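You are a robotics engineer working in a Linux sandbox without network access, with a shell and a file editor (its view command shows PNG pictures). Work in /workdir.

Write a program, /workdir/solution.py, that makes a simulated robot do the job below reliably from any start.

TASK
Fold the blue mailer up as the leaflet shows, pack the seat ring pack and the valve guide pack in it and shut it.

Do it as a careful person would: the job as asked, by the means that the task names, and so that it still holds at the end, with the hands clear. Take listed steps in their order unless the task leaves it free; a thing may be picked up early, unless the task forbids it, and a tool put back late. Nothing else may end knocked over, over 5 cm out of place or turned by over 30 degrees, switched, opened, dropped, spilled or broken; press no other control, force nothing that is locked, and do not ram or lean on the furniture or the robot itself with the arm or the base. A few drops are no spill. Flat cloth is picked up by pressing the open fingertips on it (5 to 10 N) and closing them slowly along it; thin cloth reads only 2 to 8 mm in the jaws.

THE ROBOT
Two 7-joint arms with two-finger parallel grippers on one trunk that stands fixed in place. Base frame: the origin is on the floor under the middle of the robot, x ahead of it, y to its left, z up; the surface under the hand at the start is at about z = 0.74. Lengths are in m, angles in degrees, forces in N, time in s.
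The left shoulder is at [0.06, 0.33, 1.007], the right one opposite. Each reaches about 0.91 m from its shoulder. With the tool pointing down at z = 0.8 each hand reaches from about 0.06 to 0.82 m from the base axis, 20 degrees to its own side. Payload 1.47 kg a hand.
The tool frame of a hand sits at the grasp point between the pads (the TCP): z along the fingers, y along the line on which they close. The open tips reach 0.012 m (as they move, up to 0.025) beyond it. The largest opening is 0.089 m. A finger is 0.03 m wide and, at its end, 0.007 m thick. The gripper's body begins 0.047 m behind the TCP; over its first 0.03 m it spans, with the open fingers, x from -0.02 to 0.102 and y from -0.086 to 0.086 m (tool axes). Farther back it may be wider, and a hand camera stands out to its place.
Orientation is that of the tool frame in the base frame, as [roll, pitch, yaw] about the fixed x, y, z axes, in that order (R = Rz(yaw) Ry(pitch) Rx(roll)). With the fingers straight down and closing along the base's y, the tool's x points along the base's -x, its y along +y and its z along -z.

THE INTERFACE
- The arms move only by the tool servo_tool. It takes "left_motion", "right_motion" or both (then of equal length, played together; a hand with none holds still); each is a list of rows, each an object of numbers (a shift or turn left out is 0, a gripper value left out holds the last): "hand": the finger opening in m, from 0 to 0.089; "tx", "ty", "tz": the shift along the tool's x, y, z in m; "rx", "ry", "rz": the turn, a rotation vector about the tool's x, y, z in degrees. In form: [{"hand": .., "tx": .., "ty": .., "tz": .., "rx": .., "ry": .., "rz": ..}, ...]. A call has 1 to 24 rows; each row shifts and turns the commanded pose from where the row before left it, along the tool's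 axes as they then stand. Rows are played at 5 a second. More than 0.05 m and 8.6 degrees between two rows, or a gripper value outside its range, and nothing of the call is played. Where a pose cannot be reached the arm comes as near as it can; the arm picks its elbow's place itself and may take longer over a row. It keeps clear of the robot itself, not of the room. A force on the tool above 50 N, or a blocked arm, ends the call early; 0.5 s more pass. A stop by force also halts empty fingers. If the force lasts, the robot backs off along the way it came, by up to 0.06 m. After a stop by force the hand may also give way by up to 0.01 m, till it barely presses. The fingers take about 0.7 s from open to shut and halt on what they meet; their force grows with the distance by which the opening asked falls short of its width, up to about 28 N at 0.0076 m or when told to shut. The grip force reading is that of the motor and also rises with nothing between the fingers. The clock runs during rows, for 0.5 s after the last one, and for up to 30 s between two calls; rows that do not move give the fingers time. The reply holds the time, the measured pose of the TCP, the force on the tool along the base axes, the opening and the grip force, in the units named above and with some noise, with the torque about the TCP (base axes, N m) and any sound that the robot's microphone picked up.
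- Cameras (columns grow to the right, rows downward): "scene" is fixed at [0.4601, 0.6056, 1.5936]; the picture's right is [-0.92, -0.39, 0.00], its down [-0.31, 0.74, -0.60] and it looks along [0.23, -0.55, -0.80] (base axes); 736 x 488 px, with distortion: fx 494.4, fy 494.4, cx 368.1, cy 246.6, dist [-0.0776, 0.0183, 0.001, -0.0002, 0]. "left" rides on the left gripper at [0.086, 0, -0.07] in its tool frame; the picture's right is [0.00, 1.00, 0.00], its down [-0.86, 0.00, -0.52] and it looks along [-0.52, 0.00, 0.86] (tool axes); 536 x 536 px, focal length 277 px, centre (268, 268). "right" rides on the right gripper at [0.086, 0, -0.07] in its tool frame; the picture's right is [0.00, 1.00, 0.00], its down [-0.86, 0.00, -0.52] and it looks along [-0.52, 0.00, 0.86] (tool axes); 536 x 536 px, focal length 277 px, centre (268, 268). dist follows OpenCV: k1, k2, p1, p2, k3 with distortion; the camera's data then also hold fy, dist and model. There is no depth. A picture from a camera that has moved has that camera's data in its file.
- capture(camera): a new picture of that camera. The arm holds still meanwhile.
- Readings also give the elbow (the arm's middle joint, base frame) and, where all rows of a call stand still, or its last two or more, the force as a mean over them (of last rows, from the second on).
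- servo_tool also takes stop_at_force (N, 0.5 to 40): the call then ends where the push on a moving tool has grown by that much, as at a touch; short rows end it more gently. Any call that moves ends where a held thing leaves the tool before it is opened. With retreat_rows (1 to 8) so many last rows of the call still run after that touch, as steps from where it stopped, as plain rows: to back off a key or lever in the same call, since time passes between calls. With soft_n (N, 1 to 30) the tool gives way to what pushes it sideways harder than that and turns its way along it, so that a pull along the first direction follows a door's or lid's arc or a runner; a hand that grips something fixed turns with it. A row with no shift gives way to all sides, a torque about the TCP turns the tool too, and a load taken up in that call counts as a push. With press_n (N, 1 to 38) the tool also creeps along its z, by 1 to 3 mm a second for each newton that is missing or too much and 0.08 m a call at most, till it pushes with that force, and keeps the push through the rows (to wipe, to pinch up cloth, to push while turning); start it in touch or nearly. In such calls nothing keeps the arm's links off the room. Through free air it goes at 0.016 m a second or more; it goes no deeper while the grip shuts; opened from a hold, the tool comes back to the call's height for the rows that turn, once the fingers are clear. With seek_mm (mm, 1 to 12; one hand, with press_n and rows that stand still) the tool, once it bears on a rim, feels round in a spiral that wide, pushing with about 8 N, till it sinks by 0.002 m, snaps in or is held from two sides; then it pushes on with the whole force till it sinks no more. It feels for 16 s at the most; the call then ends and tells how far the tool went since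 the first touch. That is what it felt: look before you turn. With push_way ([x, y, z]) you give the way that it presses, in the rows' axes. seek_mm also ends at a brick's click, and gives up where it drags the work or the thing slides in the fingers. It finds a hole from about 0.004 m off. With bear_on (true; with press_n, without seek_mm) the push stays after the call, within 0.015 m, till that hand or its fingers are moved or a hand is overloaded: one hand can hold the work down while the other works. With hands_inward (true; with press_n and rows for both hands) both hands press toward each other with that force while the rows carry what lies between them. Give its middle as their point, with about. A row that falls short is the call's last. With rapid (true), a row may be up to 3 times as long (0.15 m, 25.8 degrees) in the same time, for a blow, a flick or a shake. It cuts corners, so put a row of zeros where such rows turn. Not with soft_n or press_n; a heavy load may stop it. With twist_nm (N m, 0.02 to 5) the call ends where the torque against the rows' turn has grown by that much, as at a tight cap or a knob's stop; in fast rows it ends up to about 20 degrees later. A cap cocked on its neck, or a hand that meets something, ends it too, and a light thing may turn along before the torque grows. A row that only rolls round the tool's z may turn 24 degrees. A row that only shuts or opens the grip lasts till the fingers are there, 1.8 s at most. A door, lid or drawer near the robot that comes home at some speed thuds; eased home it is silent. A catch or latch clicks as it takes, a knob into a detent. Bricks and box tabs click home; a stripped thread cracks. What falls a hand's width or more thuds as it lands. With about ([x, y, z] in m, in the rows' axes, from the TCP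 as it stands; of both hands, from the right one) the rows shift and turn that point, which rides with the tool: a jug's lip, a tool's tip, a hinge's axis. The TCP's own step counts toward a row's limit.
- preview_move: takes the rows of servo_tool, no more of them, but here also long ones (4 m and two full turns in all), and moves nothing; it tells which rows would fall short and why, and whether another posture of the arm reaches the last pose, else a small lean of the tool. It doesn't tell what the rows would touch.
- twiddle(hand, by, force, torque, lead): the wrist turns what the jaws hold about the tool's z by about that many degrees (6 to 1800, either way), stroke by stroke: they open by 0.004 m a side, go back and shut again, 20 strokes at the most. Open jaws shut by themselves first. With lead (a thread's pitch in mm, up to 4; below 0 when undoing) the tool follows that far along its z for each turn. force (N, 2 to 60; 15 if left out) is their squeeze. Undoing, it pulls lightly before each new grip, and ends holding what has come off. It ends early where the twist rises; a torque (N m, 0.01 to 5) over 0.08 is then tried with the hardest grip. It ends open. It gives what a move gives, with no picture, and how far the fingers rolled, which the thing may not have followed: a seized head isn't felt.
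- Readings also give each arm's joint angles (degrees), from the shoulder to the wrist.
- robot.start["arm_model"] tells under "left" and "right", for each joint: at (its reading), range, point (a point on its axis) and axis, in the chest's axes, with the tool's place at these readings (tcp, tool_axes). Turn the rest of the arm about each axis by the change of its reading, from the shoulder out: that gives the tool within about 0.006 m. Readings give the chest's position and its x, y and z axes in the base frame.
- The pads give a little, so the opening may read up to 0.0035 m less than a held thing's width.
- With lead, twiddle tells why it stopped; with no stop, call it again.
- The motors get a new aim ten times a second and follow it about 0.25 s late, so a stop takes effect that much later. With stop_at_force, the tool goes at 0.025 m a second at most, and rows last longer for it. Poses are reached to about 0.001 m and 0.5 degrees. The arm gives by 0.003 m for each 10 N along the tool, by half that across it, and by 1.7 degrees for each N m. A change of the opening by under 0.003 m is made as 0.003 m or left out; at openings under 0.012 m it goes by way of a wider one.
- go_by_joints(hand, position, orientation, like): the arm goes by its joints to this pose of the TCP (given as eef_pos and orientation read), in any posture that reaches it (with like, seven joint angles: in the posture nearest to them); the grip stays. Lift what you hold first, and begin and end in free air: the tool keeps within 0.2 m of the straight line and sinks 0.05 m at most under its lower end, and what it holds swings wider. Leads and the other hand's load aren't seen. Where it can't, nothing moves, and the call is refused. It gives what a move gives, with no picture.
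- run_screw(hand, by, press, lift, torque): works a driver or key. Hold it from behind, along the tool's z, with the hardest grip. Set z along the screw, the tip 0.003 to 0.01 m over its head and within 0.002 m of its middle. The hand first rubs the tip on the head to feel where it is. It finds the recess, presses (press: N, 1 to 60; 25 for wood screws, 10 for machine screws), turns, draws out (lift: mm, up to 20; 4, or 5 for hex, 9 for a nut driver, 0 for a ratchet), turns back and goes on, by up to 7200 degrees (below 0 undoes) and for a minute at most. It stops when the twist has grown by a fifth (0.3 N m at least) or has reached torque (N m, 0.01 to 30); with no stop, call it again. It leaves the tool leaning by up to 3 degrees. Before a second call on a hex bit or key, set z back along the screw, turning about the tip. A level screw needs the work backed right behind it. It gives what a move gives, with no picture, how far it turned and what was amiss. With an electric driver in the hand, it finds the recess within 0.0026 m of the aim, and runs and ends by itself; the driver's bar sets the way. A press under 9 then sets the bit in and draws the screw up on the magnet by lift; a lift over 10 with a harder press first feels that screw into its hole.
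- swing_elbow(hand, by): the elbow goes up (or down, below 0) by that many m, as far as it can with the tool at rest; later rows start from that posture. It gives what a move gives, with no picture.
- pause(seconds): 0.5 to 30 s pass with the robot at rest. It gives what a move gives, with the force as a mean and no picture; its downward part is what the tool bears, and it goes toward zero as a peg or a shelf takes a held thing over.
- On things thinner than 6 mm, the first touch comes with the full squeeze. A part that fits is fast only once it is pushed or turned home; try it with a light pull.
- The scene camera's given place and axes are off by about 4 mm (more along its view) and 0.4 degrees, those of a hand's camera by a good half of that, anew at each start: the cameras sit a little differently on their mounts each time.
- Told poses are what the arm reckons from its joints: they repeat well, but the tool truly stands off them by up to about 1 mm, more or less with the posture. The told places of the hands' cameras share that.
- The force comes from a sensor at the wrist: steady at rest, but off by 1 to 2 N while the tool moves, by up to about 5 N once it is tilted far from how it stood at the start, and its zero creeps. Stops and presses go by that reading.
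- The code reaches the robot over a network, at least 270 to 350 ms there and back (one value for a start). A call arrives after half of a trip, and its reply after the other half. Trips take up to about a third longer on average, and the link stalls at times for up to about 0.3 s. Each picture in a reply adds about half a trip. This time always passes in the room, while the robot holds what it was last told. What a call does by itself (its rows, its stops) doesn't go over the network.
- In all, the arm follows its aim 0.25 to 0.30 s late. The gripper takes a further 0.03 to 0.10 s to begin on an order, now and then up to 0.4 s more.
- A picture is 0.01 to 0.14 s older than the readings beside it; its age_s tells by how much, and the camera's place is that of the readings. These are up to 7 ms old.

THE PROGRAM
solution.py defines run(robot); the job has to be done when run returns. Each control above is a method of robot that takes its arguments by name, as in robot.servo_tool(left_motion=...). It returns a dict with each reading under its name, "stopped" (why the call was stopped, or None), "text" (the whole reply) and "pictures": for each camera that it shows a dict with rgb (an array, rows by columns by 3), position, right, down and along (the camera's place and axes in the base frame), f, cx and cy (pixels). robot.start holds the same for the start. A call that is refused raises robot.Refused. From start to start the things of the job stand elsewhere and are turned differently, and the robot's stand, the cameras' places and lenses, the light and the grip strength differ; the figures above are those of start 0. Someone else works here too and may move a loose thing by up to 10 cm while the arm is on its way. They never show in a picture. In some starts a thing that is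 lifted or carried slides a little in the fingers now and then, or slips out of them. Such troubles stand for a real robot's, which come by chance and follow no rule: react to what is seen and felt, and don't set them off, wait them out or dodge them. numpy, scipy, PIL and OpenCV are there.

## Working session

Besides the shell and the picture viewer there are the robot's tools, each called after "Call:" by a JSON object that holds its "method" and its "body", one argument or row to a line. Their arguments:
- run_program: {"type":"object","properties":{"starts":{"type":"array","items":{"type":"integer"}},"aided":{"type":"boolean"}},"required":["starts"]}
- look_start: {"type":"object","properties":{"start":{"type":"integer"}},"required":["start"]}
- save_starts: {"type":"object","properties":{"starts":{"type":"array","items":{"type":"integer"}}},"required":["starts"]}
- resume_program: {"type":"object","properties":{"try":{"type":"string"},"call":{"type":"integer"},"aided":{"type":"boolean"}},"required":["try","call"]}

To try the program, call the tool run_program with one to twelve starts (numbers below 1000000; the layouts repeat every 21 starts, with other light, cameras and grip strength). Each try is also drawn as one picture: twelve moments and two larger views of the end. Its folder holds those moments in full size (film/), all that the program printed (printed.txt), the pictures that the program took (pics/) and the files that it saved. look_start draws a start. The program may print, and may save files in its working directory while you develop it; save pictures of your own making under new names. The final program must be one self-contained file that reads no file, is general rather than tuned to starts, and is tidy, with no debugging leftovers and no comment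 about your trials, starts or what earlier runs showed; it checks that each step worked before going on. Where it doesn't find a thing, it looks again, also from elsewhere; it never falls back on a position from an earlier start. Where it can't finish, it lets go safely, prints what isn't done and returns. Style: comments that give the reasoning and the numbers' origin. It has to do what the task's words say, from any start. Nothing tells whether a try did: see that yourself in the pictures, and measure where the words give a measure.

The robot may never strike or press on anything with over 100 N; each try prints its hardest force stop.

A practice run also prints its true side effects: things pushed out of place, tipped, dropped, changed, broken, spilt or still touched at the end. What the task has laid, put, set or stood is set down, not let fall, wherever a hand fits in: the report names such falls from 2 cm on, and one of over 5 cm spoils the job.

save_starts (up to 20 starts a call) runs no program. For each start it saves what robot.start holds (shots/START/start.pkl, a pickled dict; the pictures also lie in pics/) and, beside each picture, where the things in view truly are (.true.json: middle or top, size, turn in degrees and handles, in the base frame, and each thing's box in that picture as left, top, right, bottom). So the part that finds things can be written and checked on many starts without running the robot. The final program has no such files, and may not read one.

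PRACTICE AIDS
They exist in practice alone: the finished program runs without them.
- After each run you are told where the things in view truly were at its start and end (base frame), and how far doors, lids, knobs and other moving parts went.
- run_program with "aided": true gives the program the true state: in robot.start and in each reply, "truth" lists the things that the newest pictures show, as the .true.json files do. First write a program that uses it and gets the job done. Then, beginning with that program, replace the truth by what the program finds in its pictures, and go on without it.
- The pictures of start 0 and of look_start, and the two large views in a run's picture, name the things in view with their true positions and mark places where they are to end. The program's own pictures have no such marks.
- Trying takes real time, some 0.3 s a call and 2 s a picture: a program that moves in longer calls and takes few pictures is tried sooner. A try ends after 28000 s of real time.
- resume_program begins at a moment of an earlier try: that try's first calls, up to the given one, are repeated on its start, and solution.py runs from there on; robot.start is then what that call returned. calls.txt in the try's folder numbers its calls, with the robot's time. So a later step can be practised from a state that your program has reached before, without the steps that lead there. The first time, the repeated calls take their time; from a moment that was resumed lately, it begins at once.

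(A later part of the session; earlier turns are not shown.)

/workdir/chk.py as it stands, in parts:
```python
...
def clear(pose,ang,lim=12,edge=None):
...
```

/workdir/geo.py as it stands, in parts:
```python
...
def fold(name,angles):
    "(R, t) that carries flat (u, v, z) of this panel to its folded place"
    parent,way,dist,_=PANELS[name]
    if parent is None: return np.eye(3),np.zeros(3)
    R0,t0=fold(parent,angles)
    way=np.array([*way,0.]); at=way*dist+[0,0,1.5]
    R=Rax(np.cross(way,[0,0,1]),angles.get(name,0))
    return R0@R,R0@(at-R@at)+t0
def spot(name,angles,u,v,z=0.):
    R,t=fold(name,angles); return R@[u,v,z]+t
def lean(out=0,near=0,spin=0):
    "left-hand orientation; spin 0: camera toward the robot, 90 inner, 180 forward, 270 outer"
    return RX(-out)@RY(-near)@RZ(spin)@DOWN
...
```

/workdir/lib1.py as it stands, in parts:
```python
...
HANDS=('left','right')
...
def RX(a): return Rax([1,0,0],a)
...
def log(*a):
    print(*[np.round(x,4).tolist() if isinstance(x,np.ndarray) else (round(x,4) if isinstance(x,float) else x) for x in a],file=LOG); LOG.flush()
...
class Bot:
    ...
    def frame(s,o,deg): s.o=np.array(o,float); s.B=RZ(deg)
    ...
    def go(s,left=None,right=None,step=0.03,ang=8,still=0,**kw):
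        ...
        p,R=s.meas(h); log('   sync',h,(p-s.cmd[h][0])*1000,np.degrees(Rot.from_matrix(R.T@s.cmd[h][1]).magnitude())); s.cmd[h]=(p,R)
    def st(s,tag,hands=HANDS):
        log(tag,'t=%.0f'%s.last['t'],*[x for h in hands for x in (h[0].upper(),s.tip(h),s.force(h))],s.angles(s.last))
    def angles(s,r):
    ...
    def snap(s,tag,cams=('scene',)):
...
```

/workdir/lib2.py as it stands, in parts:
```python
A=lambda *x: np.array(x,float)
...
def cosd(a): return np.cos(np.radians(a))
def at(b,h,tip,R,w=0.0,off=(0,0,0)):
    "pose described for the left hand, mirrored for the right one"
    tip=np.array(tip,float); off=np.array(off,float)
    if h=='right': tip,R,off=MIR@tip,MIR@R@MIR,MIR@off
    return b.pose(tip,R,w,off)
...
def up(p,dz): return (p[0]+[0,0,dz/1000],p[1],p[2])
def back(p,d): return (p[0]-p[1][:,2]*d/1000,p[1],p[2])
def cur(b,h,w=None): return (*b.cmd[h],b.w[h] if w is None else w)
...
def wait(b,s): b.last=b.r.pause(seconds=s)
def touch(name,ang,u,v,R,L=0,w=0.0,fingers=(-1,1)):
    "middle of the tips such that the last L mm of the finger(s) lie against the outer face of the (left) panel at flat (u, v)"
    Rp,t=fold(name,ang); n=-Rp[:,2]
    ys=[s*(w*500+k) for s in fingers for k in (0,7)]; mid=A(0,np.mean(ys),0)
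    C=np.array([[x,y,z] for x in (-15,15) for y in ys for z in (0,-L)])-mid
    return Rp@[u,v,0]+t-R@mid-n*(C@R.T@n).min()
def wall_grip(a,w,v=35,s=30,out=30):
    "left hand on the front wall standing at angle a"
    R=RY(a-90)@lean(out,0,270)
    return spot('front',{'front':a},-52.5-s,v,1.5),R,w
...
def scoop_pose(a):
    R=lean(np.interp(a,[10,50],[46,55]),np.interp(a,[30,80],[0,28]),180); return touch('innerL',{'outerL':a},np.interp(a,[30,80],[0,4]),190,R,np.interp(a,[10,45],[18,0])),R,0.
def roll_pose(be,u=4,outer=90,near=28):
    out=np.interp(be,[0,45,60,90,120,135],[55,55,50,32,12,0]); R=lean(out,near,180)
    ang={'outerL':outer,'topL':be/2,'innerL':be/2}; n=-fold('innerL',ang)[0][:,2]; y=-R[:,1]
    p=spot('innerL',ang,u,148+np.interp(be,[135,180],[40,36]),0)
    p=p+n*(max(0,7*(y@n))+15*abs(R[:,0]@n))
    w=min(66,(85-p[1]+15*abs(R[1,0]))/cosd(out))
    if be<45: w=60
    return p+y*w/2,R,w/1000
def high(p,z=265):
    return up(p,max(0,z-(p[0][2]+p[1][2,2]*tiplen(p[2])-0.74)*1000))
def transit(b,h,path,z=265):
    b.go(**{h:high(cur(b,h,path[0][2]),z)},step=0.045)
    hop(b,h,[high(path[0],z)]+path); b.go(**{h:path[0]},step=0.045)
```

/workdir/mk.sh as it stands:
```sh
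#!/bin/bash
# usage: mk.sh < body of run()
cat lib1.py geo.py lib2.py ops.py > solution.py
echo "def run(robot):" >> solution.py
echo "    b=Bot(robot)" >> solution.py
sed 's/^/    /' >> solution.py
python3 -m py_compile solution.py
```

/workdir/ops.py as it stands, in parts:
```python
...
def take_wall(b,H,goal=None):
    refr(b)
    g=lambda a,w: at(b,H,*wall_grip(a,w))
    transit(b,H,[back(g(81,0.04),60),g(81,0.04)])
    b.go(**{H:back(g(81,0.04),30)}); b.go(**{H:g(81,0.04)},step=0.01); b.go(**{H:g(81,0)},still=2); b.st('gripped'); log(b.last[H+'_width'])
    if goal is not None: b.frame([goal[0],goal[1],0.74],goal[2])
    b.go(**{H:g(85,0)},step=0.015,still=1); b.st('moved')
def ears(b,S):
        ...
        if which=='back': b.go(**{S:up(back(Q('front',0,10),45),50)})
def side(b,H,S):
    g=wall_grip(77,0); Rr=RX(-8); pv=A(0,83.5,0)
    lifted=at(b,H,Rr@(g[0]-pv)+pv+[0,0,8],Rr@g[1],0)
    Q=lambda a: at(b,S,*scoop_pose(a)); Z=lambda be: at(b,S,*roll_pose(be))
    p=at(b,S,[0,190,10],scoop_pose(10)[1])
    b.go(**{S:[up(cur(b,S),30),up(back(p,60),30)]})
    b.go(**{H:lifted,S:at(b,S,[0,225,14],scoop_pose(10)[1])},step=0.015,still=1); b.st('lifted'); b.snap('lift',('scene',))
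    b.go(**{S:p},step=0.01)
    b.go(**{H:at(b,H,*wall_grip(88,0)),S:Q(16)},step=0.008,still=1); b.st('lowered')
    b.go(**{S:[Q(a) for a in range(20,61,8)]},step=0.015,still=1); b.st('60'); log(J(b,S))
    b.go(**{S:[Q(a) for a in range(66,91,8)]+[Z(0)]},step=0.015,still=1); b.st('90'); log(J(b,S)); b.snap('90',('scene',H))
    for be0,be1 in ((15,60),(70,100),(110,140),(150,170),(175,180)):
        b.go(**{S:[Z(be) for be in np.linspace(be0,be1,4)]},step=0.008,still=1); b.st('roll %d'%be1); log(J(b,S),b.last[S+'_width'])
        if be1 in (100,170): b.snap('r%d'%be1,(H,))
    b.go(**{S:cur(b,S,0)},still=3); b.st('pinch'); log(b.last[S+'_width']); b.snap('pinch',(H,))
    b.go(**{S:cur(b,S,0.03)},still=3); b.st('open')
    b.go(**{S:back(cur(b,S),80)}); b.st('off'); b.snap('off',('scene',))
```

View /workdir/runs/021_start0/snaps.png

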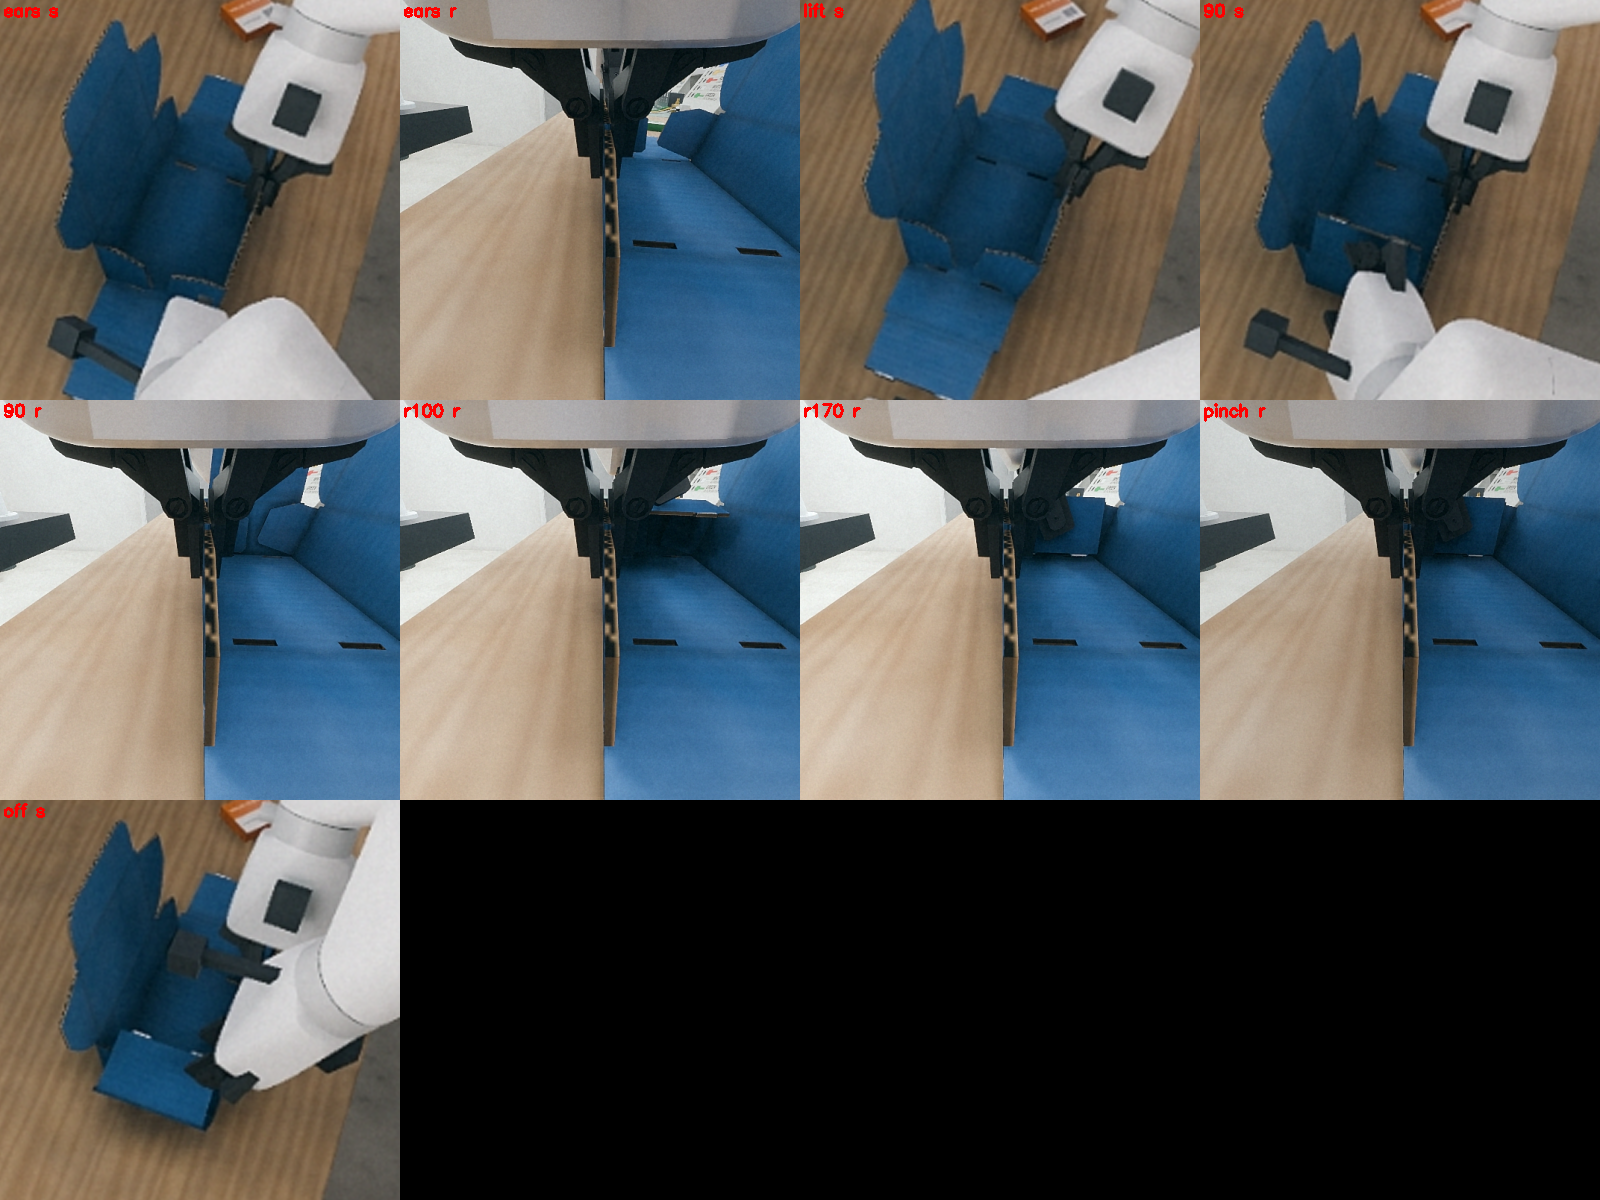

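```bash
cd /workdir; cat >> ops.py <<'E'
def nudge_back(b,S,top=95):
    R=lean(45,-5,180)
    Q=lambda a,v=103: at(b,S,touch('lid',{'back':a},165,v,R,25),R)
    b.go(**{S:[up(back(cur(b,S),20),60),Q(62,160),Q(62)]})
    b.go(**{S:[Q(a) for a in np.linspace(68,top,5)]},step=0.012,still=3); b.st('nudge',(S,))
    b.go(**{S:[Q(a) for a in np.linspace(top,72,5)]},step=0.008); b.go(**{S:Q(72,160)}); b.st('nudged',(S,))
E
./mk.sh <<'E'
b.frame([0.55,0.058,0.74],0); b.w['right']=0; b.cmd['right']=at(b,'right',*wall_grip(85,0))[:2]
nudge_back(b,'left')
side(b,'right','left')
E
grep -n " 20[6-9]\.\| 21[0-2]\." runs/021_start0/calls.txt
```

```text
68:68 206.4 s pause
69:69 210.1 s servo_tool
70:70 210.5 s capture
71:71 211.1 s capture
```

Call:
{"method": "resume_program", "body": {
  "try": "runs/021_start0",
  "call": 69,
  "aided": true
}}

```text
start 0: the program ran to its end; ended at 256 s after 25 calls; force stops 0; side effects: spares mailer front is still touched; picture: runs/022_start0/film.png
truly, at the start (base frame, m): blue mailer middle [0.588, 0.089, 0.741], turned -86.0 degrees; seat ring pack middle [0.588, 0.367, 0.748], turned -5.0 degrees; blue mailer inside top [0.592, 0.089, 0.743], turned -86.0 degrees; valve guide pack middle [0.574, -0.251, 0.748], turned -126.0 degrees; blue mailer right front ear middle [0.515, -0.02, 0.741], turned to -0.0 degrees (shut 90.0, open 0.0); blue mailer right inner wall middle [0.6, -0.088, 0.741], turned to 0.0 degrees (shut 90.0, open 0.0); blue mailer right wall top middle [0.598, -0.056, 0.741], turned to 0.0 degrees (shut 90.0, open 0.0); blue mailer right outer wall middle [0.595, -0.024, 0.741], turned to -0.0 degrees (shut 90.0, open 0.0); blue mailer front wall middle [0.507, 0.083, 0.741],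 turned to 0.0 degrees (shut 90.0, open 0.0); blue mailer left front ear middle [0.501, 0.186, 0.741], turned to -0.0 degrees (shut 90.0, open 0.0); blue mailer right back ear middle [0.675, -0.009, 0.741], turned to 0.0 degrees (shut 90.0, open 0.0); blue mailer left wall top middle [0.578, 0.233, 0.741], turned to 0.0 degrees (shut 90.0, open 0.0); blue mailer left inner wall middle [0.576, 0.265, 0.741], turned to 0.0 degrees (shut 90.0, open 0.0); blue mailer left outer wall middle [0.58, 0.201, 0.741], turned to -0.0 degrees (shut 90.0, open 0.0); blue mailer back wall middle [0.669, 0.094, 0.741], turned to -0.0 degrees (shut 90.0, open 0.0); blue mailer right lid wing middle [0.756, 0.007, 0.741], turned to 0.0 degrees (shut 90.0, open 0.0)
truly, at the end (base frame, m): blue mailer middle [0.55, 0.058, 0.742], turned -90.0 degrees; seat ring pack middle [0.588, 0.367, 0.748], turned -5.0 degrees; blue mailer inside top [0.554, 0.058, 0.743], turned -90.0 degrees; valve guide pack middle [0.574, -0.251, 0.748], turned -126.0 degrees; blue mailer front wall middle [0.496, 0.058, 0.771], turned to 87.9 degrees (shut 90.0, open 0.0); blue mailer right front ear middle [0.496, -0.045, 0.77], turned to -0.0 degrees (shut 90.0, open 0.0); blue mailer left inner wall middle [0.55, 0.152, 0.806], turned to 67.2 degrees (shut 90.0, open 0.0); blue mailer left front ear middle [0.519, 0.138, 0.77], turned to 89.4 degrees (shut 90.0, open 0.0); blue mailer left wall top middle [0.55, 0.177, 0.791], turned to 35.4 degrees (shut 90.0, open 0.0); blue mailer right outer wall middle [0.55, -0.055, 0.742], turned to 0.7 degrees (shut 90.0, open 0.0); blue mailer left outer wall middle [0.55, 0.159, 0.765], turned to 51.7 degrees (shut 90.0, open 0.0); blue mailer left back ear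 middle [0.584, 0.14, 0.773], turned to 85.2 degrees (shut 90.0, open 0.0); blue mailer left lid wing middle [0.621, 0.151, 0.849], turned to 1.4 degrees (shut 90.0, open 0.0); blue mailer back wall middle [0.607, 0.058, 0.77], turned to 80.0 degrees (shut 90.0, open 0.0); blue mailer right wall top middle [0.55, -0.087, 0.743], turned to 1.2 degrees (shut 90.0, open 0.0); blue mailer right back ear middle [0.607, -0.045, 0.769], turned to -0.9 degrees (shut 90.0, open 0.0)
truly, parts that move: blue mailer right front ear turns from 90 (shut) to 0 (open) degrees: -0 at the start, -0.1 to 0.1 on the way, -0 at the end; blue mailer right inner wall turns from 90 (shut) to 0 (open) degrees: 0 at the start, 0 to 1.8 on the way, 1.8 at the end; blue mailer right wall top turns from 90 (shut) to 0 (open) degrees: 0 at the start, 0 to 2.2 on the way, 1.2 at the end; blue mailer right outer wall turns from 90 (shut) to 0 (open) degrees: -0 at the start, -0 to 2.5 on the way, 0.7 at the end; blue mailer front wall turns from 90 (shut) to 0 (open) degrees: 0 at the start, 0 to 88.1 on the way, 87.9 at the end; blue mailer left front ear turns from 90 (shut) to 0 (open) degrees: -0 at the start, -0.2 to 153.5 on the way, 89.4 at the end; blue mailer right back ear turns from 90 (shut) to 0 (open) degrees: 0 at the start, -1 to 0 on the way, -0.9 at the end; blue mailer left wall top turns from 90 (shut) to 0 (open) degrees: 0 at the start, 0 to 63.7 on the way, 35.4 at the end
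```

```bash
cd /workdir; cut -c1-210 runs/022_start0/log.txt | grep -v '^snap\|^\['
```

```text
nudge t=218 L [59.1, 103.7, 116.2] [0.9, 0.8, -0.1] base=[-1, 0, 2]/-90/0 LDW=3 FW=85 LBE=85 BW=93 D=2 RDW=1 LFE=91
nudged t=222 L [106.4, 159.8, 102.6] [0.3, 0.6, -0.6] base=[0, 0, 2]/-90/0 FW=85 LDW=2 BW=82 LFE=91 D=1 RDW=1 LBE=85
lifted t=226 L [0.4, 225.4, 14.0] [0.3, 0.6, -0.9] R [-59.2, -39.2, 45.2] [-1.8, 0.5, -0.1] base=[0, -1, 20]/-90/8 FW=76 LWT=1 ROW=2 RWT=2 LFE=91 BW=81 RIW=2 D=1
lowered t=230 L [-0.3, 189.9, 17.6] [0.0, 0.9, -1.5] R [-53.5, -33.7, 31.9] [-1.6, -0.3, 0.9] base=[0, 0, 2]/-90/0 LIW=6 FW=88 LWT=7 LOW=14 BW=80 RWT=1 LFE=91 LBE=85 D=1
60 t=233 L [1.8, 145.2, 89.5] [0.4, 1.1, -1.5] R [-54.0, -34.2, 31.6] [-1.7, -0.4, 0.3] base=[-1, 0, 2]/-90/0 LIW=6 FW=88 LWT=7 LOW=54 LDW=2 LFE=91 LBE=85 BW=80 RWT=1
90 t=236 L [3.5, 112.4, 81.7] [0.3, 1.0, -1.2] R [-53.8, -34.3, 31.6] [-1.5, -0.5, 0.1] base=[0, 0, 2]/-90/0 LIW=4 LWT=5 FW=88 LOW=86 LFE=91 LBE=88 LDW=2 RWT=1 BW=80
roll 60 t=240 L [3.3, 70.2, 68.5] [-0.4, 1.6, -0.1] R [-53.4, -34.3, 31.7] [-0.8, -1.4, 0.1] base=[0, 0, 2]/-90/0 LWT=43 LIW=13 LOW=90 FW=88 LFE=91 LBE=90 LDW=2 BW=80 D=1 RWT=1
roll 100 t=241 L [4.1, 63.0, 53.1] [-0.4, 1.1, 1.0] R [-53.4, -34.1, 31.3] [-1.0, -0.6, -0.6] base=[0, 0, 2]/-90/0 LWT=61 LIW=35 LOW=90 LFE=91 FW=88 LBE=90 LDW=2 BW=80 D=1 RWT=1
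roll 140 t=244 L [3.5, 66.5, 35.7] [-0.7, 1.2, 2.3] R [-53.6, -34.3, 31.4] [-1.3, -1.2, -0.4] base=[0, 0, 2]/-90/0 LWT=64 LIW=76 LOW=90 LFE=91 LBE=90 FW=88 BW=81 LDW=1 D=1 RWT=1
roll 170 t=246 L [3.8, 76.9, 24.5] [0.1, 1.5, 1.2] R [-53.6, -34.3, 31.5] [-1.5, -1.2, 0.0] base=[0, 0, 2]/-90/0 LIW=107 LWT=64 LOW=90 LFE=91 LBE=90 FW=88 LDW=1 BW=81 RWT=1 D=1
roll 180 t=249 L [3.6, 80.0, 24.0] [-0.1, 1.9, 0.2] R [-53.6, -34.5, 31.6] [-1.7, -1.8, 0.2] base=[0, -1, 2]/-90/0 LIW=116 LOW=90 LWT=63 LFE=90 LBE=90 FW=88 LDW=1 BW=81 RWT=1
pinch t=251 L [3.8, 80.2, 23.9] [0.5, 1.3, 2.3] R [-53.6, -34.4, 31.6] [-1.5, -1.5, 0.1] base=[0, -1, 2]/-90/0 LIW=117 LOW=90 LWT=63 LFE=90 LBE=90 FW=88 LDW=1 BW=81 RWT=1
0.0092
open t=253 L [3.7, 79.8, 23.9] [-0.3, -1.2, -0.7] R [-53.4, -33.7, 31.8] [-1.2, 1.7, 0.8] base=[0, 1, 2]/-90/0 LIW=108 LOW=89 LWT=56 LFE=89 LBE=89 FW=88 LDW=1 BW=81 RWT=1 D=1
off t=255 L [-34.5, 80.7, 94.9] [0.1, 0.0, -0.4] R [-53.3, -34.5, 31.4] [-1.3, 0.2, 0.2] base=[0, 0, 2]/-90/0 FW=88 LIW=67 LFE=89 LWT=35 LOW=52 LBE=85 LDW=1 BW=80 RWT=1
```

```bash
cd /workdir; python3 - <<'E'
s=open('lib2.py').read()
i=s.index('def roll_pose'); j=s.index('def high')
s=s[:i]+'''def roll_pose(be,u=4,near=28):
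    out=np.interp(be,[0,60,90,115,135,150],[55,55,45,32,15,0]); R=lean(out,near,180)
    top=min(90,0.8*be); ang={'outerL':90,'topL':top,'innerL':be-top}; n=-fold('innerL',ang)[0][:,2]; y=-R[:,1]
    p=spot('innerL',ang,u,148+np.interp(be,[0,60,90,115,180],[40,22,14,14,40]),0)
    p=p+n*(max(0,7*(y@n))+15*abs(R[:,0]@n))
    w=np.interp(be,[0,30,55],[45,45,(85.5-p[1]+15*abs(R[1,0]))/cosd(out)])
    return p+y*w/2,R,w/1000
'''+s[j:]
open('lib2.py','w').write(s)
s=open('ops.py').read()
s=s.replace("((15,60),(70,100),(110,140),(150,170),(175,180))","((15,60),(70,90),(95,115),(120,140),(145,165),(170,180))").replace("if be1 in (100,170): b.snap('r%d'%be1,(H,))","pass")
s=s.replace("; b.snap('lift',('scene',))","").replace("; b.snap('90',('scene',H))","").replace("b.snap('pinch',(H,))","b.go(**{S:up(cur(b,S),-5)},step=0.003,still=2); b.st('down')")
open('ops.py','w').write(s)
s=open('lib1.py').read()
s=s.replace("def st(s,tag,hands=HANDS):\n        log(","def st(s,tag,hands=HANDS):\n        log(")
open('lib1.py','w').write(s)
E
cat > t1.py <<'E'
exec(open('chk.py').read()); exec(open('lib2.py').read())
ang={'front':88,'back':81,'fearL':90,'bearL':90}
for be in (0,15,30,45,60,75,90,105,120,135,150,165,180): p=roll_pose(be); t=min(90,.8*be); print('roll',be,p[0].round(),round(p[2],3),clear(p,{**ang,'outerL':90,'topL':t,'innerL':be-t},3))
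E
python3 t1.py
./mk.sh <<'E'
b.frame([0.55,0.058,0.74],0); b.w['right']=0; b.cmd['right']=at(b,'right',*wall_grip(85,0))[:2]
side(b,'right','left')
E
grep -n " 22[1-3]\." runs/022_start0/calls.txt
```

```text
roll 0 [  4. 108.  88.] 0.045 innerL/tip=0
roll 15 [ 4. 96. 84.] 0.045 innerL/tip=0
roll 30 [ 4. 86. 78.] 0.045 innerL/tip=0
roll 45 [ 4. 79. 71.] 0.044 innerL/tip=0 outerL/tip=1
roll 60 [ 4. 77. 61.] 0.049 innerL/tip=0 outerL/tip=0
roll 75 [ 4. 76. 57.] 0.045 innerL/tip=0 outerL/tip=0
roll 90 [ 4. 77. 54.] 0.039 innerL/tip=0 outerL/tip=0
roll 105 [ 4. 76. 51.] 0.035 innerL/tip=0 outerL/tip=0
roll 120 [ 4. 74. 48.] 0.033 innerL/tip=0 outerL/tip=0
roll 135 [ 4. 72. 43.] 0.031 innerL/tip=0 outerL/tip=0
roll 150 [ 4. 72. 37.] 0.027 innerL/tip=0 outerL/fin18=0 outerL/tip=0 topL/fin18=2 topL/tip=2
roll 165 [ 4. 75. 27.] 0.021 innerL/tip=0 outerL/fin18=0 outerL/tip=0 topL/fin18=2
roll 180 [ 4. 80. 19.] 0.011 innerL/fin18=0 innerL/tip=0 outerL/fin18=0 outerL/tip=0 topL/fin48=2
72:72 221.0 s servo_tool
73:73 222.2 s servo_tool
```

Call:
{"method": "resume_program", "body": {
  "try": "runs/022_start0",
  "call": 73,
  "aided": true
}}

```text
start 0: the program ran to its end; ended at 257 s after 17 calls; force stops 0; side effects: spares mailer front is still touched; picture: runs/023_start0/film.png
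truly, at the start (base frame, m): blue mailer middle [0.588, 0.089, 0.741], turned -86.0 degrees; seat ring pack middle [0.588, 0.367, 0.748], turned -5.0 degrees; blue mailer inside top [0.592, 0.089, 0.743], turned -86.0 degrees; valve guide pack middle [0.574, -0.251, 0.748], turned -126.0 degrees; blue mailer right front ear middle [0.515, -0.02, 0.741], turned to -0.0 degrees (shut 90.0, open 0.0); blue mailer right inner wall middle [0.6, -0.088, 0.741], turned to 0.0 degrees (shut 90.0, open 0.0); blue mailer right wall top middle [0.598, -0.056, 0.741], turned to 0.0 degrees (shut 90.0, open 0.0); blue mailer right outer wall middle [0.595, -0.024, 0.741], turned to -0.0 degrees (shut 90.0, open 0.0); blue mailer front wall middle [0.507, 0.083, 0.741], turned to 0.0 degrees (shut 90.0, open 0.0); blue mailer left front ear middle [0.501, 0.186, 0.741], turned to -0.0 degrees (shut 90.0, open 0.0); blue mailer right back ear middle [0.675, -0.009, 0.741], turned to 0.0 degrees (shut 90.0, open 0.0); blue mailer left wall top middle [0.578, 0.233, 0.741], turned to 0.0 degrees (shut 90.0, open 0.0); blue mailer left inner wall middle [0.576, 0.265, 0.741], turned to 0.0 degrees (shut 90.0, open 0.0); blue mailer left outer wall middle [0.58, 0.201, 0.741], turned to -0.0 degrees (shut 90.0, open 0.0); blue mailer back wall middle [0.669, 0.094, 0.741], turned to -0.0 degrees (shut 90.0, open 0.0); blue mailer right lid wing middle [0.756, 0.007, 0.741], turned to 0.0 degrees (shut 90.0, open 0.0)
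truly, at the end (base frame, m): blue mailer middle [0.55, 0.058, 0.742], turned -90.0 degrees; seat ring pack middle [0.588, 0.367, 0.748], turned -5.0 degrees; blue mailer inside top [0.554, 0.058, 0.743], turned -90.0 degrees; valve guide pack middle [0.574, -0.251, 0.748], turned -126.0 degrees; blue mailer front wall middle [0.496, 0.058, 0.771], turned to 87.8 degrees (shut 90.0, open 0.0); blue mailer right front ear middle [0.496, -0.045, 0.77], turned to -0.1 degrees (shut 90.0, open 0.0); blue mailer left wall top middle [0.55, 0.138, 0.801], turned to 73.3 degrees (shut 90.0, open 0.0); blue mailer left front ear middle [0.519, 0.138, 0.77], turned to 89.5 degrees (shut 90.0, open 0.0); blue mailer left inner wall middle [0.55, 0.134, 0.773], turned to 105.7 degrees (shut 90.0, open 0.0); blue mailer left outer wall middle [0.55, 0.141, 0.771], turned to 89.7 degrees (shut 90.0, open 0.0); blue mailer right outer wall middle [0.55, -0.055, 0.742], turned to 0.7 degrees (shut 90.0, open 0.0); blue mailer left back ear middle [0.583, 0.138, 0.772], turned to 89.4 degrees (shut 90.0, open 0.0); blue mailer left lid wing middle [0.616, 0.151, 0.85], turned to 1.4 degrees (shut 90.0, open 0.0); blue mailer back wall middle [0.606, 0.058, 0.771], turned to 82.4 degrees (shut 90.0, open 0.0); blue mailer right wall top middle [0.55, -0.087, 0.743], turned to 1.2 degrees (shut 90.0, open 0.0); blue mailer right back ear middle [0.606, -0.045, 0.769], turned to -0.9 degrees (shut 90.0, open 0.0)
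truly, parts that move: blue mailer right front ear turns from 90 (shut) to 0 (open) degrees: -0 at the start, -0.1 to 0.1 on the way, -0.1 at the end; blue mailer right inner wall turns from 90 (shut) to 0 (open) degrees: 0 at the start, 0 to 2.2 on the way, 2.2 at the end; blue mailer right wall top turns from 90 (shut) to 0 (open) degrees: 0 at the start, 0 to 2.6 on the way, 1.2 at the end; blue mailer right outer wall turns from 90 (shut) to 0 (open) degrees: -0 at the start, -0 to 2.5 on the way, 0.7 at the end; blue mailer front wall turns from 90 (shut) to 0 (open) degrees: 0 at the start, 0 to 88 on the way, 87.8 at the end; blue mailer left front ear turns from 90 (shut) to 0 (open) degrees: -0 at the start, -0 to 91.2 on the way, 89.5 at the end; blue mailer right back ear turns from 90 (shut) to 0 (open) degrees: 0 at the start, -0.9 to 0 on the way, -0.9 at the end; blue mailer left wall top turns from 90 (shut) to 0 (open) degrees: 0 at the start, 0 to 83.5 on the way, 73.3 at the end
```

```bash
cd /workdir; cut -c1-210 runs/023_start0/log.txt | grep -v '^snap\|^\[' | tail -n 14 | sed 's/ R \[[^]]*\] \[[^]]*\]//'
```

```text
90 t=235 L [3.9, 108.5, 87.2] [0.4, 1.3, -1.5] base=[0, 0, 2]/-90/0 LIW=4 FW=88 LWT=5 LOW=85 LFE=91 LDW=2 LBE=88 RWT=1 BW=79
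roll 60 t=238 L [4.6, 77.4, 62.5] [0.0, 0.8, 2.1] base=[0, 0, 2]/-90/0 LWT=45 LIW=12 LOW=90 FW=88 LFE=91 LBE=90 LDW=2 BW=79 RWT=1 D=1
roll 90 t=240 L [4.9, 76.0, 55.9] [0.5, 1.0, 3.2] base=[0, 0, 2]/-90/0 LWT=62 LOW=90 LIW=23 LFE=91 FW=88 LBE=90 LDW=2 BW=80 RWT=1 D=1
roll 115 t=242 L [5.0, 76.1, 50.9] [0.0, 1.2, 3.0] base=[0, 0, 2]/-90/0 LWT=79 LOW=89 LIW=34 LFE=91 FW=88 LBE=91 LDW=1 BW=81 D=1 RWT=1
roll 140 t=244 L [3.7, 72.2, 41.8] [-2.0, 0.5, 1.7] base=[1, 0, 2]/-90/0 LWT=83 LIW=56 LOW=89 LFE=91 FW=88 LBE=91 LDW=1 BW=82 RWT=1
roll 165 t=246 L [4.6, 75.8, 27.7] [0.1, -0.6, 1.5] base=[0, 0, 2]/-90/0 LWT=84 LIW=80 LOW=89 LFE=91 LBE=90 FW=88 LDW=1 BW=82 RWT=1
roll 180 t=249 L [5.0, 79.5, 24.4] [-1.4, -0.6, 9.1] base=[0, 0, 2]/-90/0 LIW=104 LWT=71 LOW=90 LFE=89 LBE=89 FW=88 LDW=1 BW=82 RWT=1
pinch t=251 L [5.1, 80.8, 23.9] [-1.5, 1.2, 8.0] base=[0, 0, 2]/-90/0 LIW=107 LWT=73 LOW=90 LFE=90 LBE=90 FW=88 LDW=1 BW=82 RWT=1
0.0092
down t=252 L [5.1, 80.7, 23.9] [-2.6, 1.7, 15.8] base=[0, 0, 2]/-90/0 LIW=107 LWT=73 LOW=90 LFE=90 LBE=90 FW=88 LDW=1 BW=82 RWT=1
   sync left [0.6288, 0.55, 9.8294] 0.4
open t=255 L [4.7, 80.8, 24.1] [0.2, 0.3, -0.5] base=[0, 0, 2]/-90/0 LIW=106 LOW=90 LWT=73 LFE=90 LBE=89 FW=88 LDW=1 BW=82 RWT=1
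   sync left [0.0499, 1.1, -9.0719] 0.5302
off t=256 L [-33.5, 82.0, 85.3] [-0.2, 0.7, -0.3] base=[0, 0, 2]/-90/0 FW=88 LWT=73 LFE=90 LIW=106 LOW=90 LBE=89 LDW=1 BW=82 RWT=1
```

```bash
cd /workdir; ./mk.sh <<'E'
b.frame([0.55,0.058,0.74],0); b.w['right']=0; b.cmd['right']=at(b,'right',*wall_grip(88,0))[:2]
S='left'
log({k:(v if k not in ('truth','pictures','arm_model','text') else '') for k,v in b.last.items() if not k.startswith(('left','right','chest'))})
b.snap('a',('left',))
R=lean(25,20,180)
b.go(left=at(b,S,[0,80,85],R)); b.go(left=at(b,S,[0,80,72],R),still=1); b.st('above',(S,))
for z in (68,65,62,59):
    b.go(left=at(b,S,[0,80,z],R),step=0.003,still=2); b.st('z%d'%z,(S,))
log(b.last['text'])
b.go(left=at(b,S,[0,80,90],R),still=2); b.st('off',(S,))
b.go(left=at(b,S,[-10,10,90],lean(-25,15,180),0.089),right=[cur(b,'right',0.04)],still=2); b.st('released',(S,))
b.go(right=back(cur(b,'right'),130))
b.go(left=at(b,S,[-10,30,60],lean(-15,25,180),0.089)); b.snap('b',('left',))
E
tail -n 3 runs/023_start0/calls.txt
```

```text
88 254.9 s servo_tool
89 256.3 s servo_tool
90 256.7 s capture
```

Call:
{"method": "resume_program", "body": {
  "try": "runs/023_start0",
  "call": 89,
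  "aided": true
}}

```text
start 0: the program ran to its end; ended at 275 s after 12 calls; force stops 0; side effects: spares mailer flap is still touched; picture: runs/024_start0/film.png
truly, at the start (base frame, m): blue mailer middle [0.588, 0.089, 0.741], turned -86.0 degrees; seat ring pack middle [0.588, 0.367, 0.748], turned -5.0 degrees; blue mailer inside top [0.592, 0.089, 0.743], turned -86.0 degrees; valve guide pack middle [0.574, -0.251, 0.748], turned -126.0 degrees; blue mailer right front ear middle [0.515, -0.02, 0.741], turned to -0.0 degrees (shut 90.0, open 0.0); blue mailer right inner wall middle [0.6, -0.088, 0.741], turned to 0.0 degrees (shut 90.0, open 0.0); blue mailer right wall top middle [0.598, -0.056, 0.741], turned to 0.0 degrees (shut 90.0, open 0.0); blue mailer right outer wall middle [0.595, -0.024, 0.741], turned to -0.0 degrees (shut 90.0, open 0.0); blue mailer front wall middle [0.507, 0.083, 0.741], turned to 0.0 degrees (shut 90.0, open 0.0); blue mailer left front ear middle [0.501, 0.186, 0.741], turned to -0.0 degrees (shut 90.0, open 0.0); blue mailer right back ear middle [0.675, -0.009, 0.741], turned to 0.0 degrees (shut 90.0, open 0.0); blue mailer left wall top middle [0.578, 0.233, 0.741], turned to 0.0 degrees (shut 90.0, open 0.0); blue mailer left inner wall middle [0.576, 0.265, 0.741], turned to 0.0 degrees (shut 90.0, open 0.0); blue mailer left outer wall middle [0.58, 0.201, 0.741], turned to -0.0 degrees (shut 90.0, open 0.0); blue mailer back wall middle [0.669, 0.094, 0.741], turned to -0.0 degrees (shut 90.0, open 0.0); blue mailer right lid wing middle [0.756, 0.007, 0.741], turned to 0.0 degrees (shut 90.0, open 0.0)
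truly, at the end (base frame, m): blue mailer middle [0.55, 0.026, 0.743], turned -98.0 degrees; seat ring pack middle [0.588, 0.367, 0.748], turned -5.0 degrees; blue mailer inside top [0.554, 0.025, 0.744], turned -98.0 degrees; valve guide pack middle [0.574, -0.251, 0.748], turned -126.0 degrees; blue mailer left wall top middle [0.563, 0.105, 0.801], turned to 79.9 degrees (shut 90.0, open 0.0); blue mailer left inner wall middle [0.562, 0.101, 0.773], turned to 99.2 degrees (shut 90.0, open 0.0); blue mailer left front ear middle [0.533, 0.11, 0.772], turned to 89.4 degrees (shut 90.0, open 0.0); blue mailer left outer wall middle [0.563, 0.108, 0.772], turned to 89.6 degrees (shut 90.0, open 0.0); blue mailer left lid wing middle [0.621, 0.109, 0.851], turned to 1.4 degrees (shut 90.0, open 0.0); blue mailer left back ear middle [0.593, 0.101, 0.77], turned to 89.4 degrees (shut 90.0, open 0.0); blue mailer front wall middle [0.498, 0.034, 0.773], turned to 88.1 degrees (shut 90.0, open 0.0); blue mailer lid middle [0.608, 0.017, 0.85], turned to 0.0 degrees (shut 90.0, open 0.0); blue mailer right lid wing middle [0.594, -0.075, 0.851], turned to 1.3 degrees (shut 90.0, open 0.0); blue mailer back wall middle [0.604, 0.018, 0.771], turned to 88.0 degrees (shut 90.0, open 0.0); blue mailer right front ear middle [0.483, -0.068, 0.771], turned to -0.1 degrees (shut 90.0, open 0.0); blue mailer tuck flap middle [0.613, 0.017, 0.926], turned to -0.0 degrees (shut 90.0, open 0.0)
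truly, parts that move: blue mailer right front ear turns from 90 (shut) to 0 (open) degrees: -0 at the start, -0.1 to 0.1 on the way, -0.1 at the end; blue mailer right inner wall turns from 90 (shut) to 0 (open) degrees: 0 at the start, 0 to 2.2 on the way, 2.2 at the end; blue mailer right wall top turns from 90 (shut) to 0 (open) degrees: 0 at the start, 0 to 2.6 on the way, 1.2 at the end; blue mailer right outer wall turns from 90 (shut) to 0 (open) degrees: -0 at the start, -0 to 2.5 on the way, 0.4 at the end; blue mailer front wall turns from 90 (shut) to 0 (open) degrees: 0 at the start, 0 to 88.1 on the way, 88.1 at the end; blue mailer left front ear turns from 90 (shut) to 0 (open) degrees: -0 at the start, -0 to 91.2 on the way, 89.4 at the end; blue mailer right back ear turns from 90 (shut) to 0 (open) degrees: 0 at the start, -0.9 to 0 on the way, -0.9 at the end; blue mailer left wall top turns from 90 (shut) to 0 (open) degrees: 0 at the start, 0 to 83.5 on the way, 79.9 at the end
```

```bash
cd /workdir; cut -c1-210 runs/024_start0/log.txt | grep -v '^snap\|^\[\|^right_\|^chest\|^left_'
```

```text
{'stopped': None, 'text': '', 't': 256.3, 'truth': '', 'pictures': '', 'arm_model': ''}
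above t=260 L [-0.0, 79.4, 72.0] [-0.1, 0.6, -1.0] base=[0, 0, 2]/-90/0 LWT=73 FW=88 LIW=106 LOW=90 LFE=90 LBE=89 LDW=1 BW=82 RWT=1
z68 t=262 L [0.1, 79.0, 68.1] [0.4, 1.5, 0.6] base=[0, 0, 2]/-90/0 LWT=73 FW=88 LIW=106 LOW=90 LFE=90 LBE=90 LDW=1 BW=82 RWT=1
z65 t=263 L [0.2, 78.9, 67.7] [-0.4, 1.6, 4.3] base=[0, 0, 2]/-90/0 LWT=76 FW=88 LIW=103 LOW=90 LFE=90 LBE=90 LDW=1 BW=82 RWT=1
   ! heard: click, click
z62 t=265 L [0.3, 78.0, 66.9] [-2.5, 2.9, 11.0] base=[0, 0, 2]/-90/0 LWT=79 FW=88 LIW=100 LOW=90 LFE=90 LBE=90 LDW=1 BW=83 RWT=1
z59 t=266 L [0.5, 77.8, 66.7] [-4.4, 2.8, 15.8] base=[0, 0, 2]/-90/0 LWT=80 FW=88 LIW=99 LOW=90 LFE=90 LBE=90 LDW=1 BW=87 RWT=1
t: 266.2
left joints allow a turn about the tool's z of: [80.0, -330.0]
off t=268 L [0.4, 78.9, 90.3] [0.0, 0.6, -0.7] base=[0, 0, 2]/-90/0 FW=88 LWT=80 LDW=1 LIW=99 LOW=90 LFE=89 LBE=89 BW=88 RWT=1
   ! left hand out of reach, approached as far as the arm can: row 6 (row 6: the arm would meet the other arm; short by 0.012 m and 7.0 degrees)
released t=271 L [-6.4, 31.2, 87.9] [-0.1, -0.2, 0.3] base=[0, -32, 3]/-98/1 FW=88 LWT=80 LIW=99 LFE=89 LOW=90 LDW=1 LBE=89 BW=88
   ! right hand out of reach, approached as far as the arm can: row 5 (row 5: the arm would meet the other arm; short by 0.011 m and 0.0 degrees)
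   ! left hand out of reach, approached as far as the arm can: row 1 (row 1: the arm would meet the other arm; short by 0.017 m and 5.0 degrees)
```

```bash
cd /workdir; grep '^\[' runs/023_start0/log.txt; cp runs/023_start0/snaps.png pics/x.png; python3 - <<'E'
import cv2,glob
fs=sorted(glob.glob('/workdir/runs/024_start0/pics/*left.png')); print(fs)
cv2.imwrite('/workdir/pics/x.png',cv2.resize(cv2.imread(fs[-2])[::-1,::-1],None,fx=1.4,fy=1.4))
E
```

```text
[-10, 16, 4, 131, 81, 54, -61]
[-5, 13, 8, 138, 106, 45, -76]
[-2, 18, 10, 136, 113, 43, -81] 0.05
[2, 16, 11, 134, 114, 31, -82] 0.0396
[8, 16, 13, 131, 112, 14, -81] 0.0324
[0, 27, 37, 123, 101, -22, -75] 0.0304
[6, 34, 36, 116, 101, -35, -79] 0.0216
[6, 34, 36, 118, 100, -34, -77] 0.0128
['/workdir/runs/024_start0/pics/124_left.png', '/workdir/runs/024_start0/pics/136_left.png']
```

View /workdir/pics/x.png

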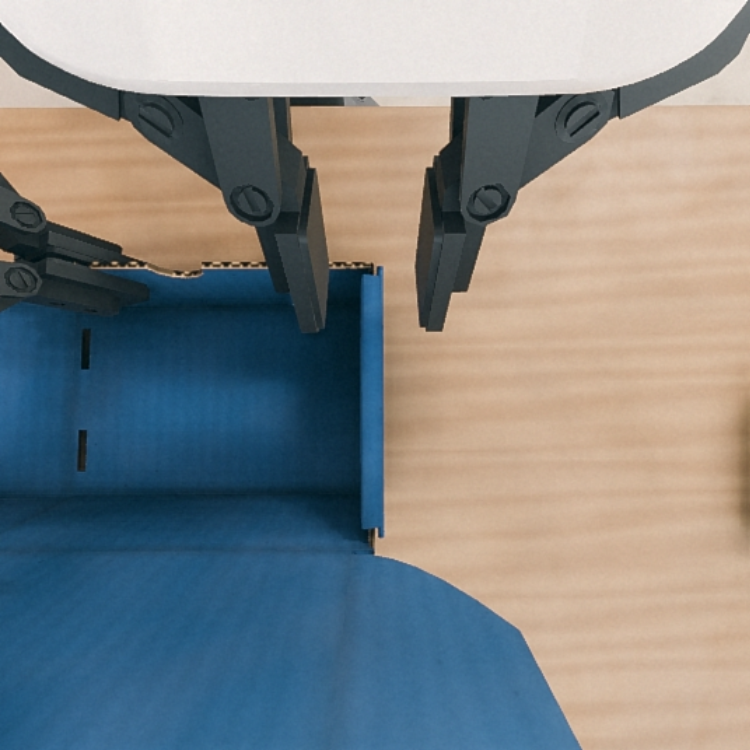

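```bash
cd /workdir; python3 - <<'E'
s=open('ops.py').read()
s=s[:s.index('def side(')]+s[s.index('def nudge_back'):]+'''def side(b,H,S):
    g=wall_grip(77,0); Rr=RX(-8); pv=A(0,83.5,0)
    lifted=at(b,H,Rr@(g[0]-pv)+pv+[0,0,8],Rr@g[1],0)
    Q=lambda a: at(b,S,*scoop_pose(a)); Z=lambda be: at(b,S,*roll_pose(be))
    p=at(b,S,[0,190,10],scoop_pose(10)[1])
    b.go(**{S:[up(cur(b,S),20),at(b,S,[0,235,70],scoop_pose(10)[1])]})
    b.go(**{H:lifted,S:at(b,S,[0,225,14],scoop_pose(10)[1])},step=0.015,still=1)
    b.go(**{S:p},step=0.01)
    b.go(**{H:at(b,H,*wall_grip(88,0)),S:Q(16)},step=0.008)
    b.go(**{S:[Q(a) for a in range(20,91,8)]+[Z(0)]},step=0.015); b.st('90',(S,))
    b.go(**{S:[Z(be) for be in np.linspace(15,150,14)]},step=0.008); b.st('150',(S,)); wait(b,6)
    b.go(**{S:[Z(be) for be in (158,166,172)]},step=0.005,still=1); b.st('172',(S,))
    b.go(**{S:(*Z(178)[:2],0)},step=0.02,still=2); b.st('pinch',(S,)); log(b.last[S+'_width'])
    b.go(**{S:cur(b,S,0.014)},still=2); b.st('ease',(S,))
    b.go(**{S:cur(b,S,0.028)}); b.go(**{S:at(b,S,[-8,80,92],lean(0,28,180),0.028)}); b.st('off',(S,))
    R=lean(12,20,180)
    b.go(**{S:[at(b,S,[0,80,85],R),at(b,S,[0,80,72],R)]}); b.go(**{S:at(b,S,[0,80,57],R)},step=0.004,still=3); b.st('seat',(S,))
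    b.go(**{S:at(b,S,[0,90,110],R)}); b.st('off',(S,))
def let_go(b,H):
    b.go(**{H:cur(b,H,0.03)}); b.go(**{H:[back(cur(b,H),60),up(back(cur(b,H),120),20)]})
def park(b,h,spin=180):
    transit(b,h,[at(b,h,[-60,260,265],lean(0,0,spin),b.w[h])])
'''
open('ops.py','w').write(s)
E
./mk.sh <<'E'
b.frame([0.55,0.058,0.74],0); b.w['right']=0; b.cmd['right']=at(b,'right',*wall_grip(85,0))[:2]
side(b,'right','left')
b.go(left=at(b,'left',[0,160,200],lean(20,0,180)))
let_go(b,'right')
take_wall(b,'left'); ears(b,'right'); side(b,'left','right')
b.go(right=at(b,'right',[0,200,200],lean(20,0,180)))
let_go(b,'left'); b.go(left=at(b,'left',[-40,220,200],lean(20,0,270)))
b.snap('done',('scene','left','right'))
E
```

```text
(no output)
```

Call:
{"method": "resume_program", "body": {
  "try": "runs/022_start0",
  "call": 73,
  "aided": true
}}

```text
start 0: the program ran to its end; ended at 371 s after 59 calls; force stops 0; side effects: none; picture: runs/025_start0/film.png
truly, at the start (base frame, m): blue mailer middle [0.588, 0.089, 0.741], turned -86.0 degrees; seat ring pack middle [0.588, 0.367, 0.748], turned -5.0 degrees; blue mailer inside top [0.592, 0.089, 0.743], turned -86.0 degrees; valve guide pack middle [0.574, -0.251, 0.748], turned -126.0 degrees; blue mailer right front ear middle [0.515, -0.02, 0.741], turned to -0.0 degrees (shut 90.0, open 0.0); blue mailer right inner wall middle [0.6, -0.088, 0.741], turned to 0.0 degrees (shut 90.0, open 0.0); blue mailer right wall top middle [0.598, -0.056, 0.741], turned to 0.0 degrees (shut 90.0, open 0.0); blue mailer right outer wall middle [0.595, -0.024, 0.741], turned to -0.0 degrees (shut 90.0, open 0.0); blue mailer front wall middle [0.507, 0.083, 0.741], turned to 0.0 degrees (shut 90.0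, open 0.0); blue mailer left front ear middle [0.501, 0.186, 0.741], turned to -0.0 degrees (shut 90.0, open 0.0); blue mailer right back ear middle [0.675, -0.009, 0.741], turned to 0.0 degrees (shut 90.0, open 0.0); blue mailer left wall top middle [0.578, 0.233, 0.741], turned to 0.0 degrees (shut 90.0, open 0.0); blue mailer left inner wall middle [0.576, 0.265, 0.741], turned to 0.0 degrees (shut 90.0, open 0.0); blue mailer left outer wall middle [0.58, 0.201, 0.741], turned to -0.0 degrees (shut 90.0, open 0.0); blue mailer back wall middle [0.669, 0.094, 0.741], turned to -0.0 degrees (shut 90.0, open 0.0); blue mailer right lid wing middle [0.756, 0.007, 0.741], turned to 0.0 degrees (shut 90.0, open 0.0)
truly, at the end (base frame, m): blue mailer middle [0.55, 0.058, 0.741], turned -90.0 degrees; seat ring pack middle [0.588, 0.367, 0.748], turned -5.0 degrees; blue mailer inside top [0.554, 0.058, 0.743], turned -90.0 degrees; valve guide pack middle [0.574, -0.251, 0.748], turned -126.0 degrees; blue mailer right lid wing middle [0.627, -0.035, 0.848], turned to 1.2 degrees (shut 90.0, open 0.0); blue mailer right inner wall middle [0.549, -0.038, 0.806], turned to 70.4 degrees (shut 90.0, open 0.0); blue mailer right wall top middle [0.549, -0.063, 0.789], turned to 31.5 degrees (shut 90.0, open 0.0); blue mailer left inner wall middle [0.55, 0.165, 0.804], turned to 67.6 degrees (shut 90.0, open 0.0); blue mailer left wall top middle [0.55, 0.186, 0.783], turned to 31.9 degrees (shut 90.0, open 0.0); blue mailer left lid wing middle [0.628, 0.151, 0.848], turned to 1.3 degrees (shut 90.0, open 0.0); blue mailer right outer wall middle [0.549, -0.044, 0.764], turned to 49.7 degrees (shut 90.0, open 0.0); blue mailer right back ear middle [0.586, -0.024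, 0.774], turned to 85.5 degrees (shut 90.0, open 0.0); blue mailer tuck flap middle [0.646, 0.058, 0.921], turned to -0.0 degrees (shut 90.0, open 0.0); blue mailer right front ear middle [0.515, -0.021, 0.773], turned to 90.1 degrees (shut 90.0, open 0.0); blue mailer left outer wall middle [0.55, 0.164, 0.761], turned to 41.1 degrees (shut 90.0, open 0.0); blue mailer left front ear middle [0.515, 0.138, 0.773], turned to 89.7 degrees (shut 90.0, open 0.0)
truly, parts that move: blue mailer right front ear turns from 90 (shut) to 0 (open) degrees: -0 at the start, -0.1 to 153.4 on the way, 90.1 at the end; blue mailer right inner wall turns from 90 (shut) to 0 (open) degrees: 0 at the start, 0 to 123.5 on the way, 70.4 at the end; blue mailer right wall top turns from 90 (shut) to 0 (open) degrees: 0 at the start, 0 to 53.1 on the way, 31.5 at the end; blue mailer right outer wall turns from 90 (shut) to 0 (open) degrees: -0 at the start, -0 to 90.5 on the way, 49.7 at the end; blue mailer front wall turns from 90 (shut) to 0 (open) degrees: 0 at the start, 0 to 88.1 on the way, 80 at the end; blue mailer left front ear turns from 90 (shut) to 0 (open) degrees: -0 at the start, -0 to 91.2 on the way, 89.7 at the end; blue mailer right back ear turns from 90 (shut) to 0 (open) degrees: 0 at the start, -0.9 to 146.6 on the way, 85.5 at the end; blue mailer left wall top turns from 90 (shut) to 0 (open) degrees: 0 at the start, 0 to 60.1 on the way, 31.9 at the end
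```

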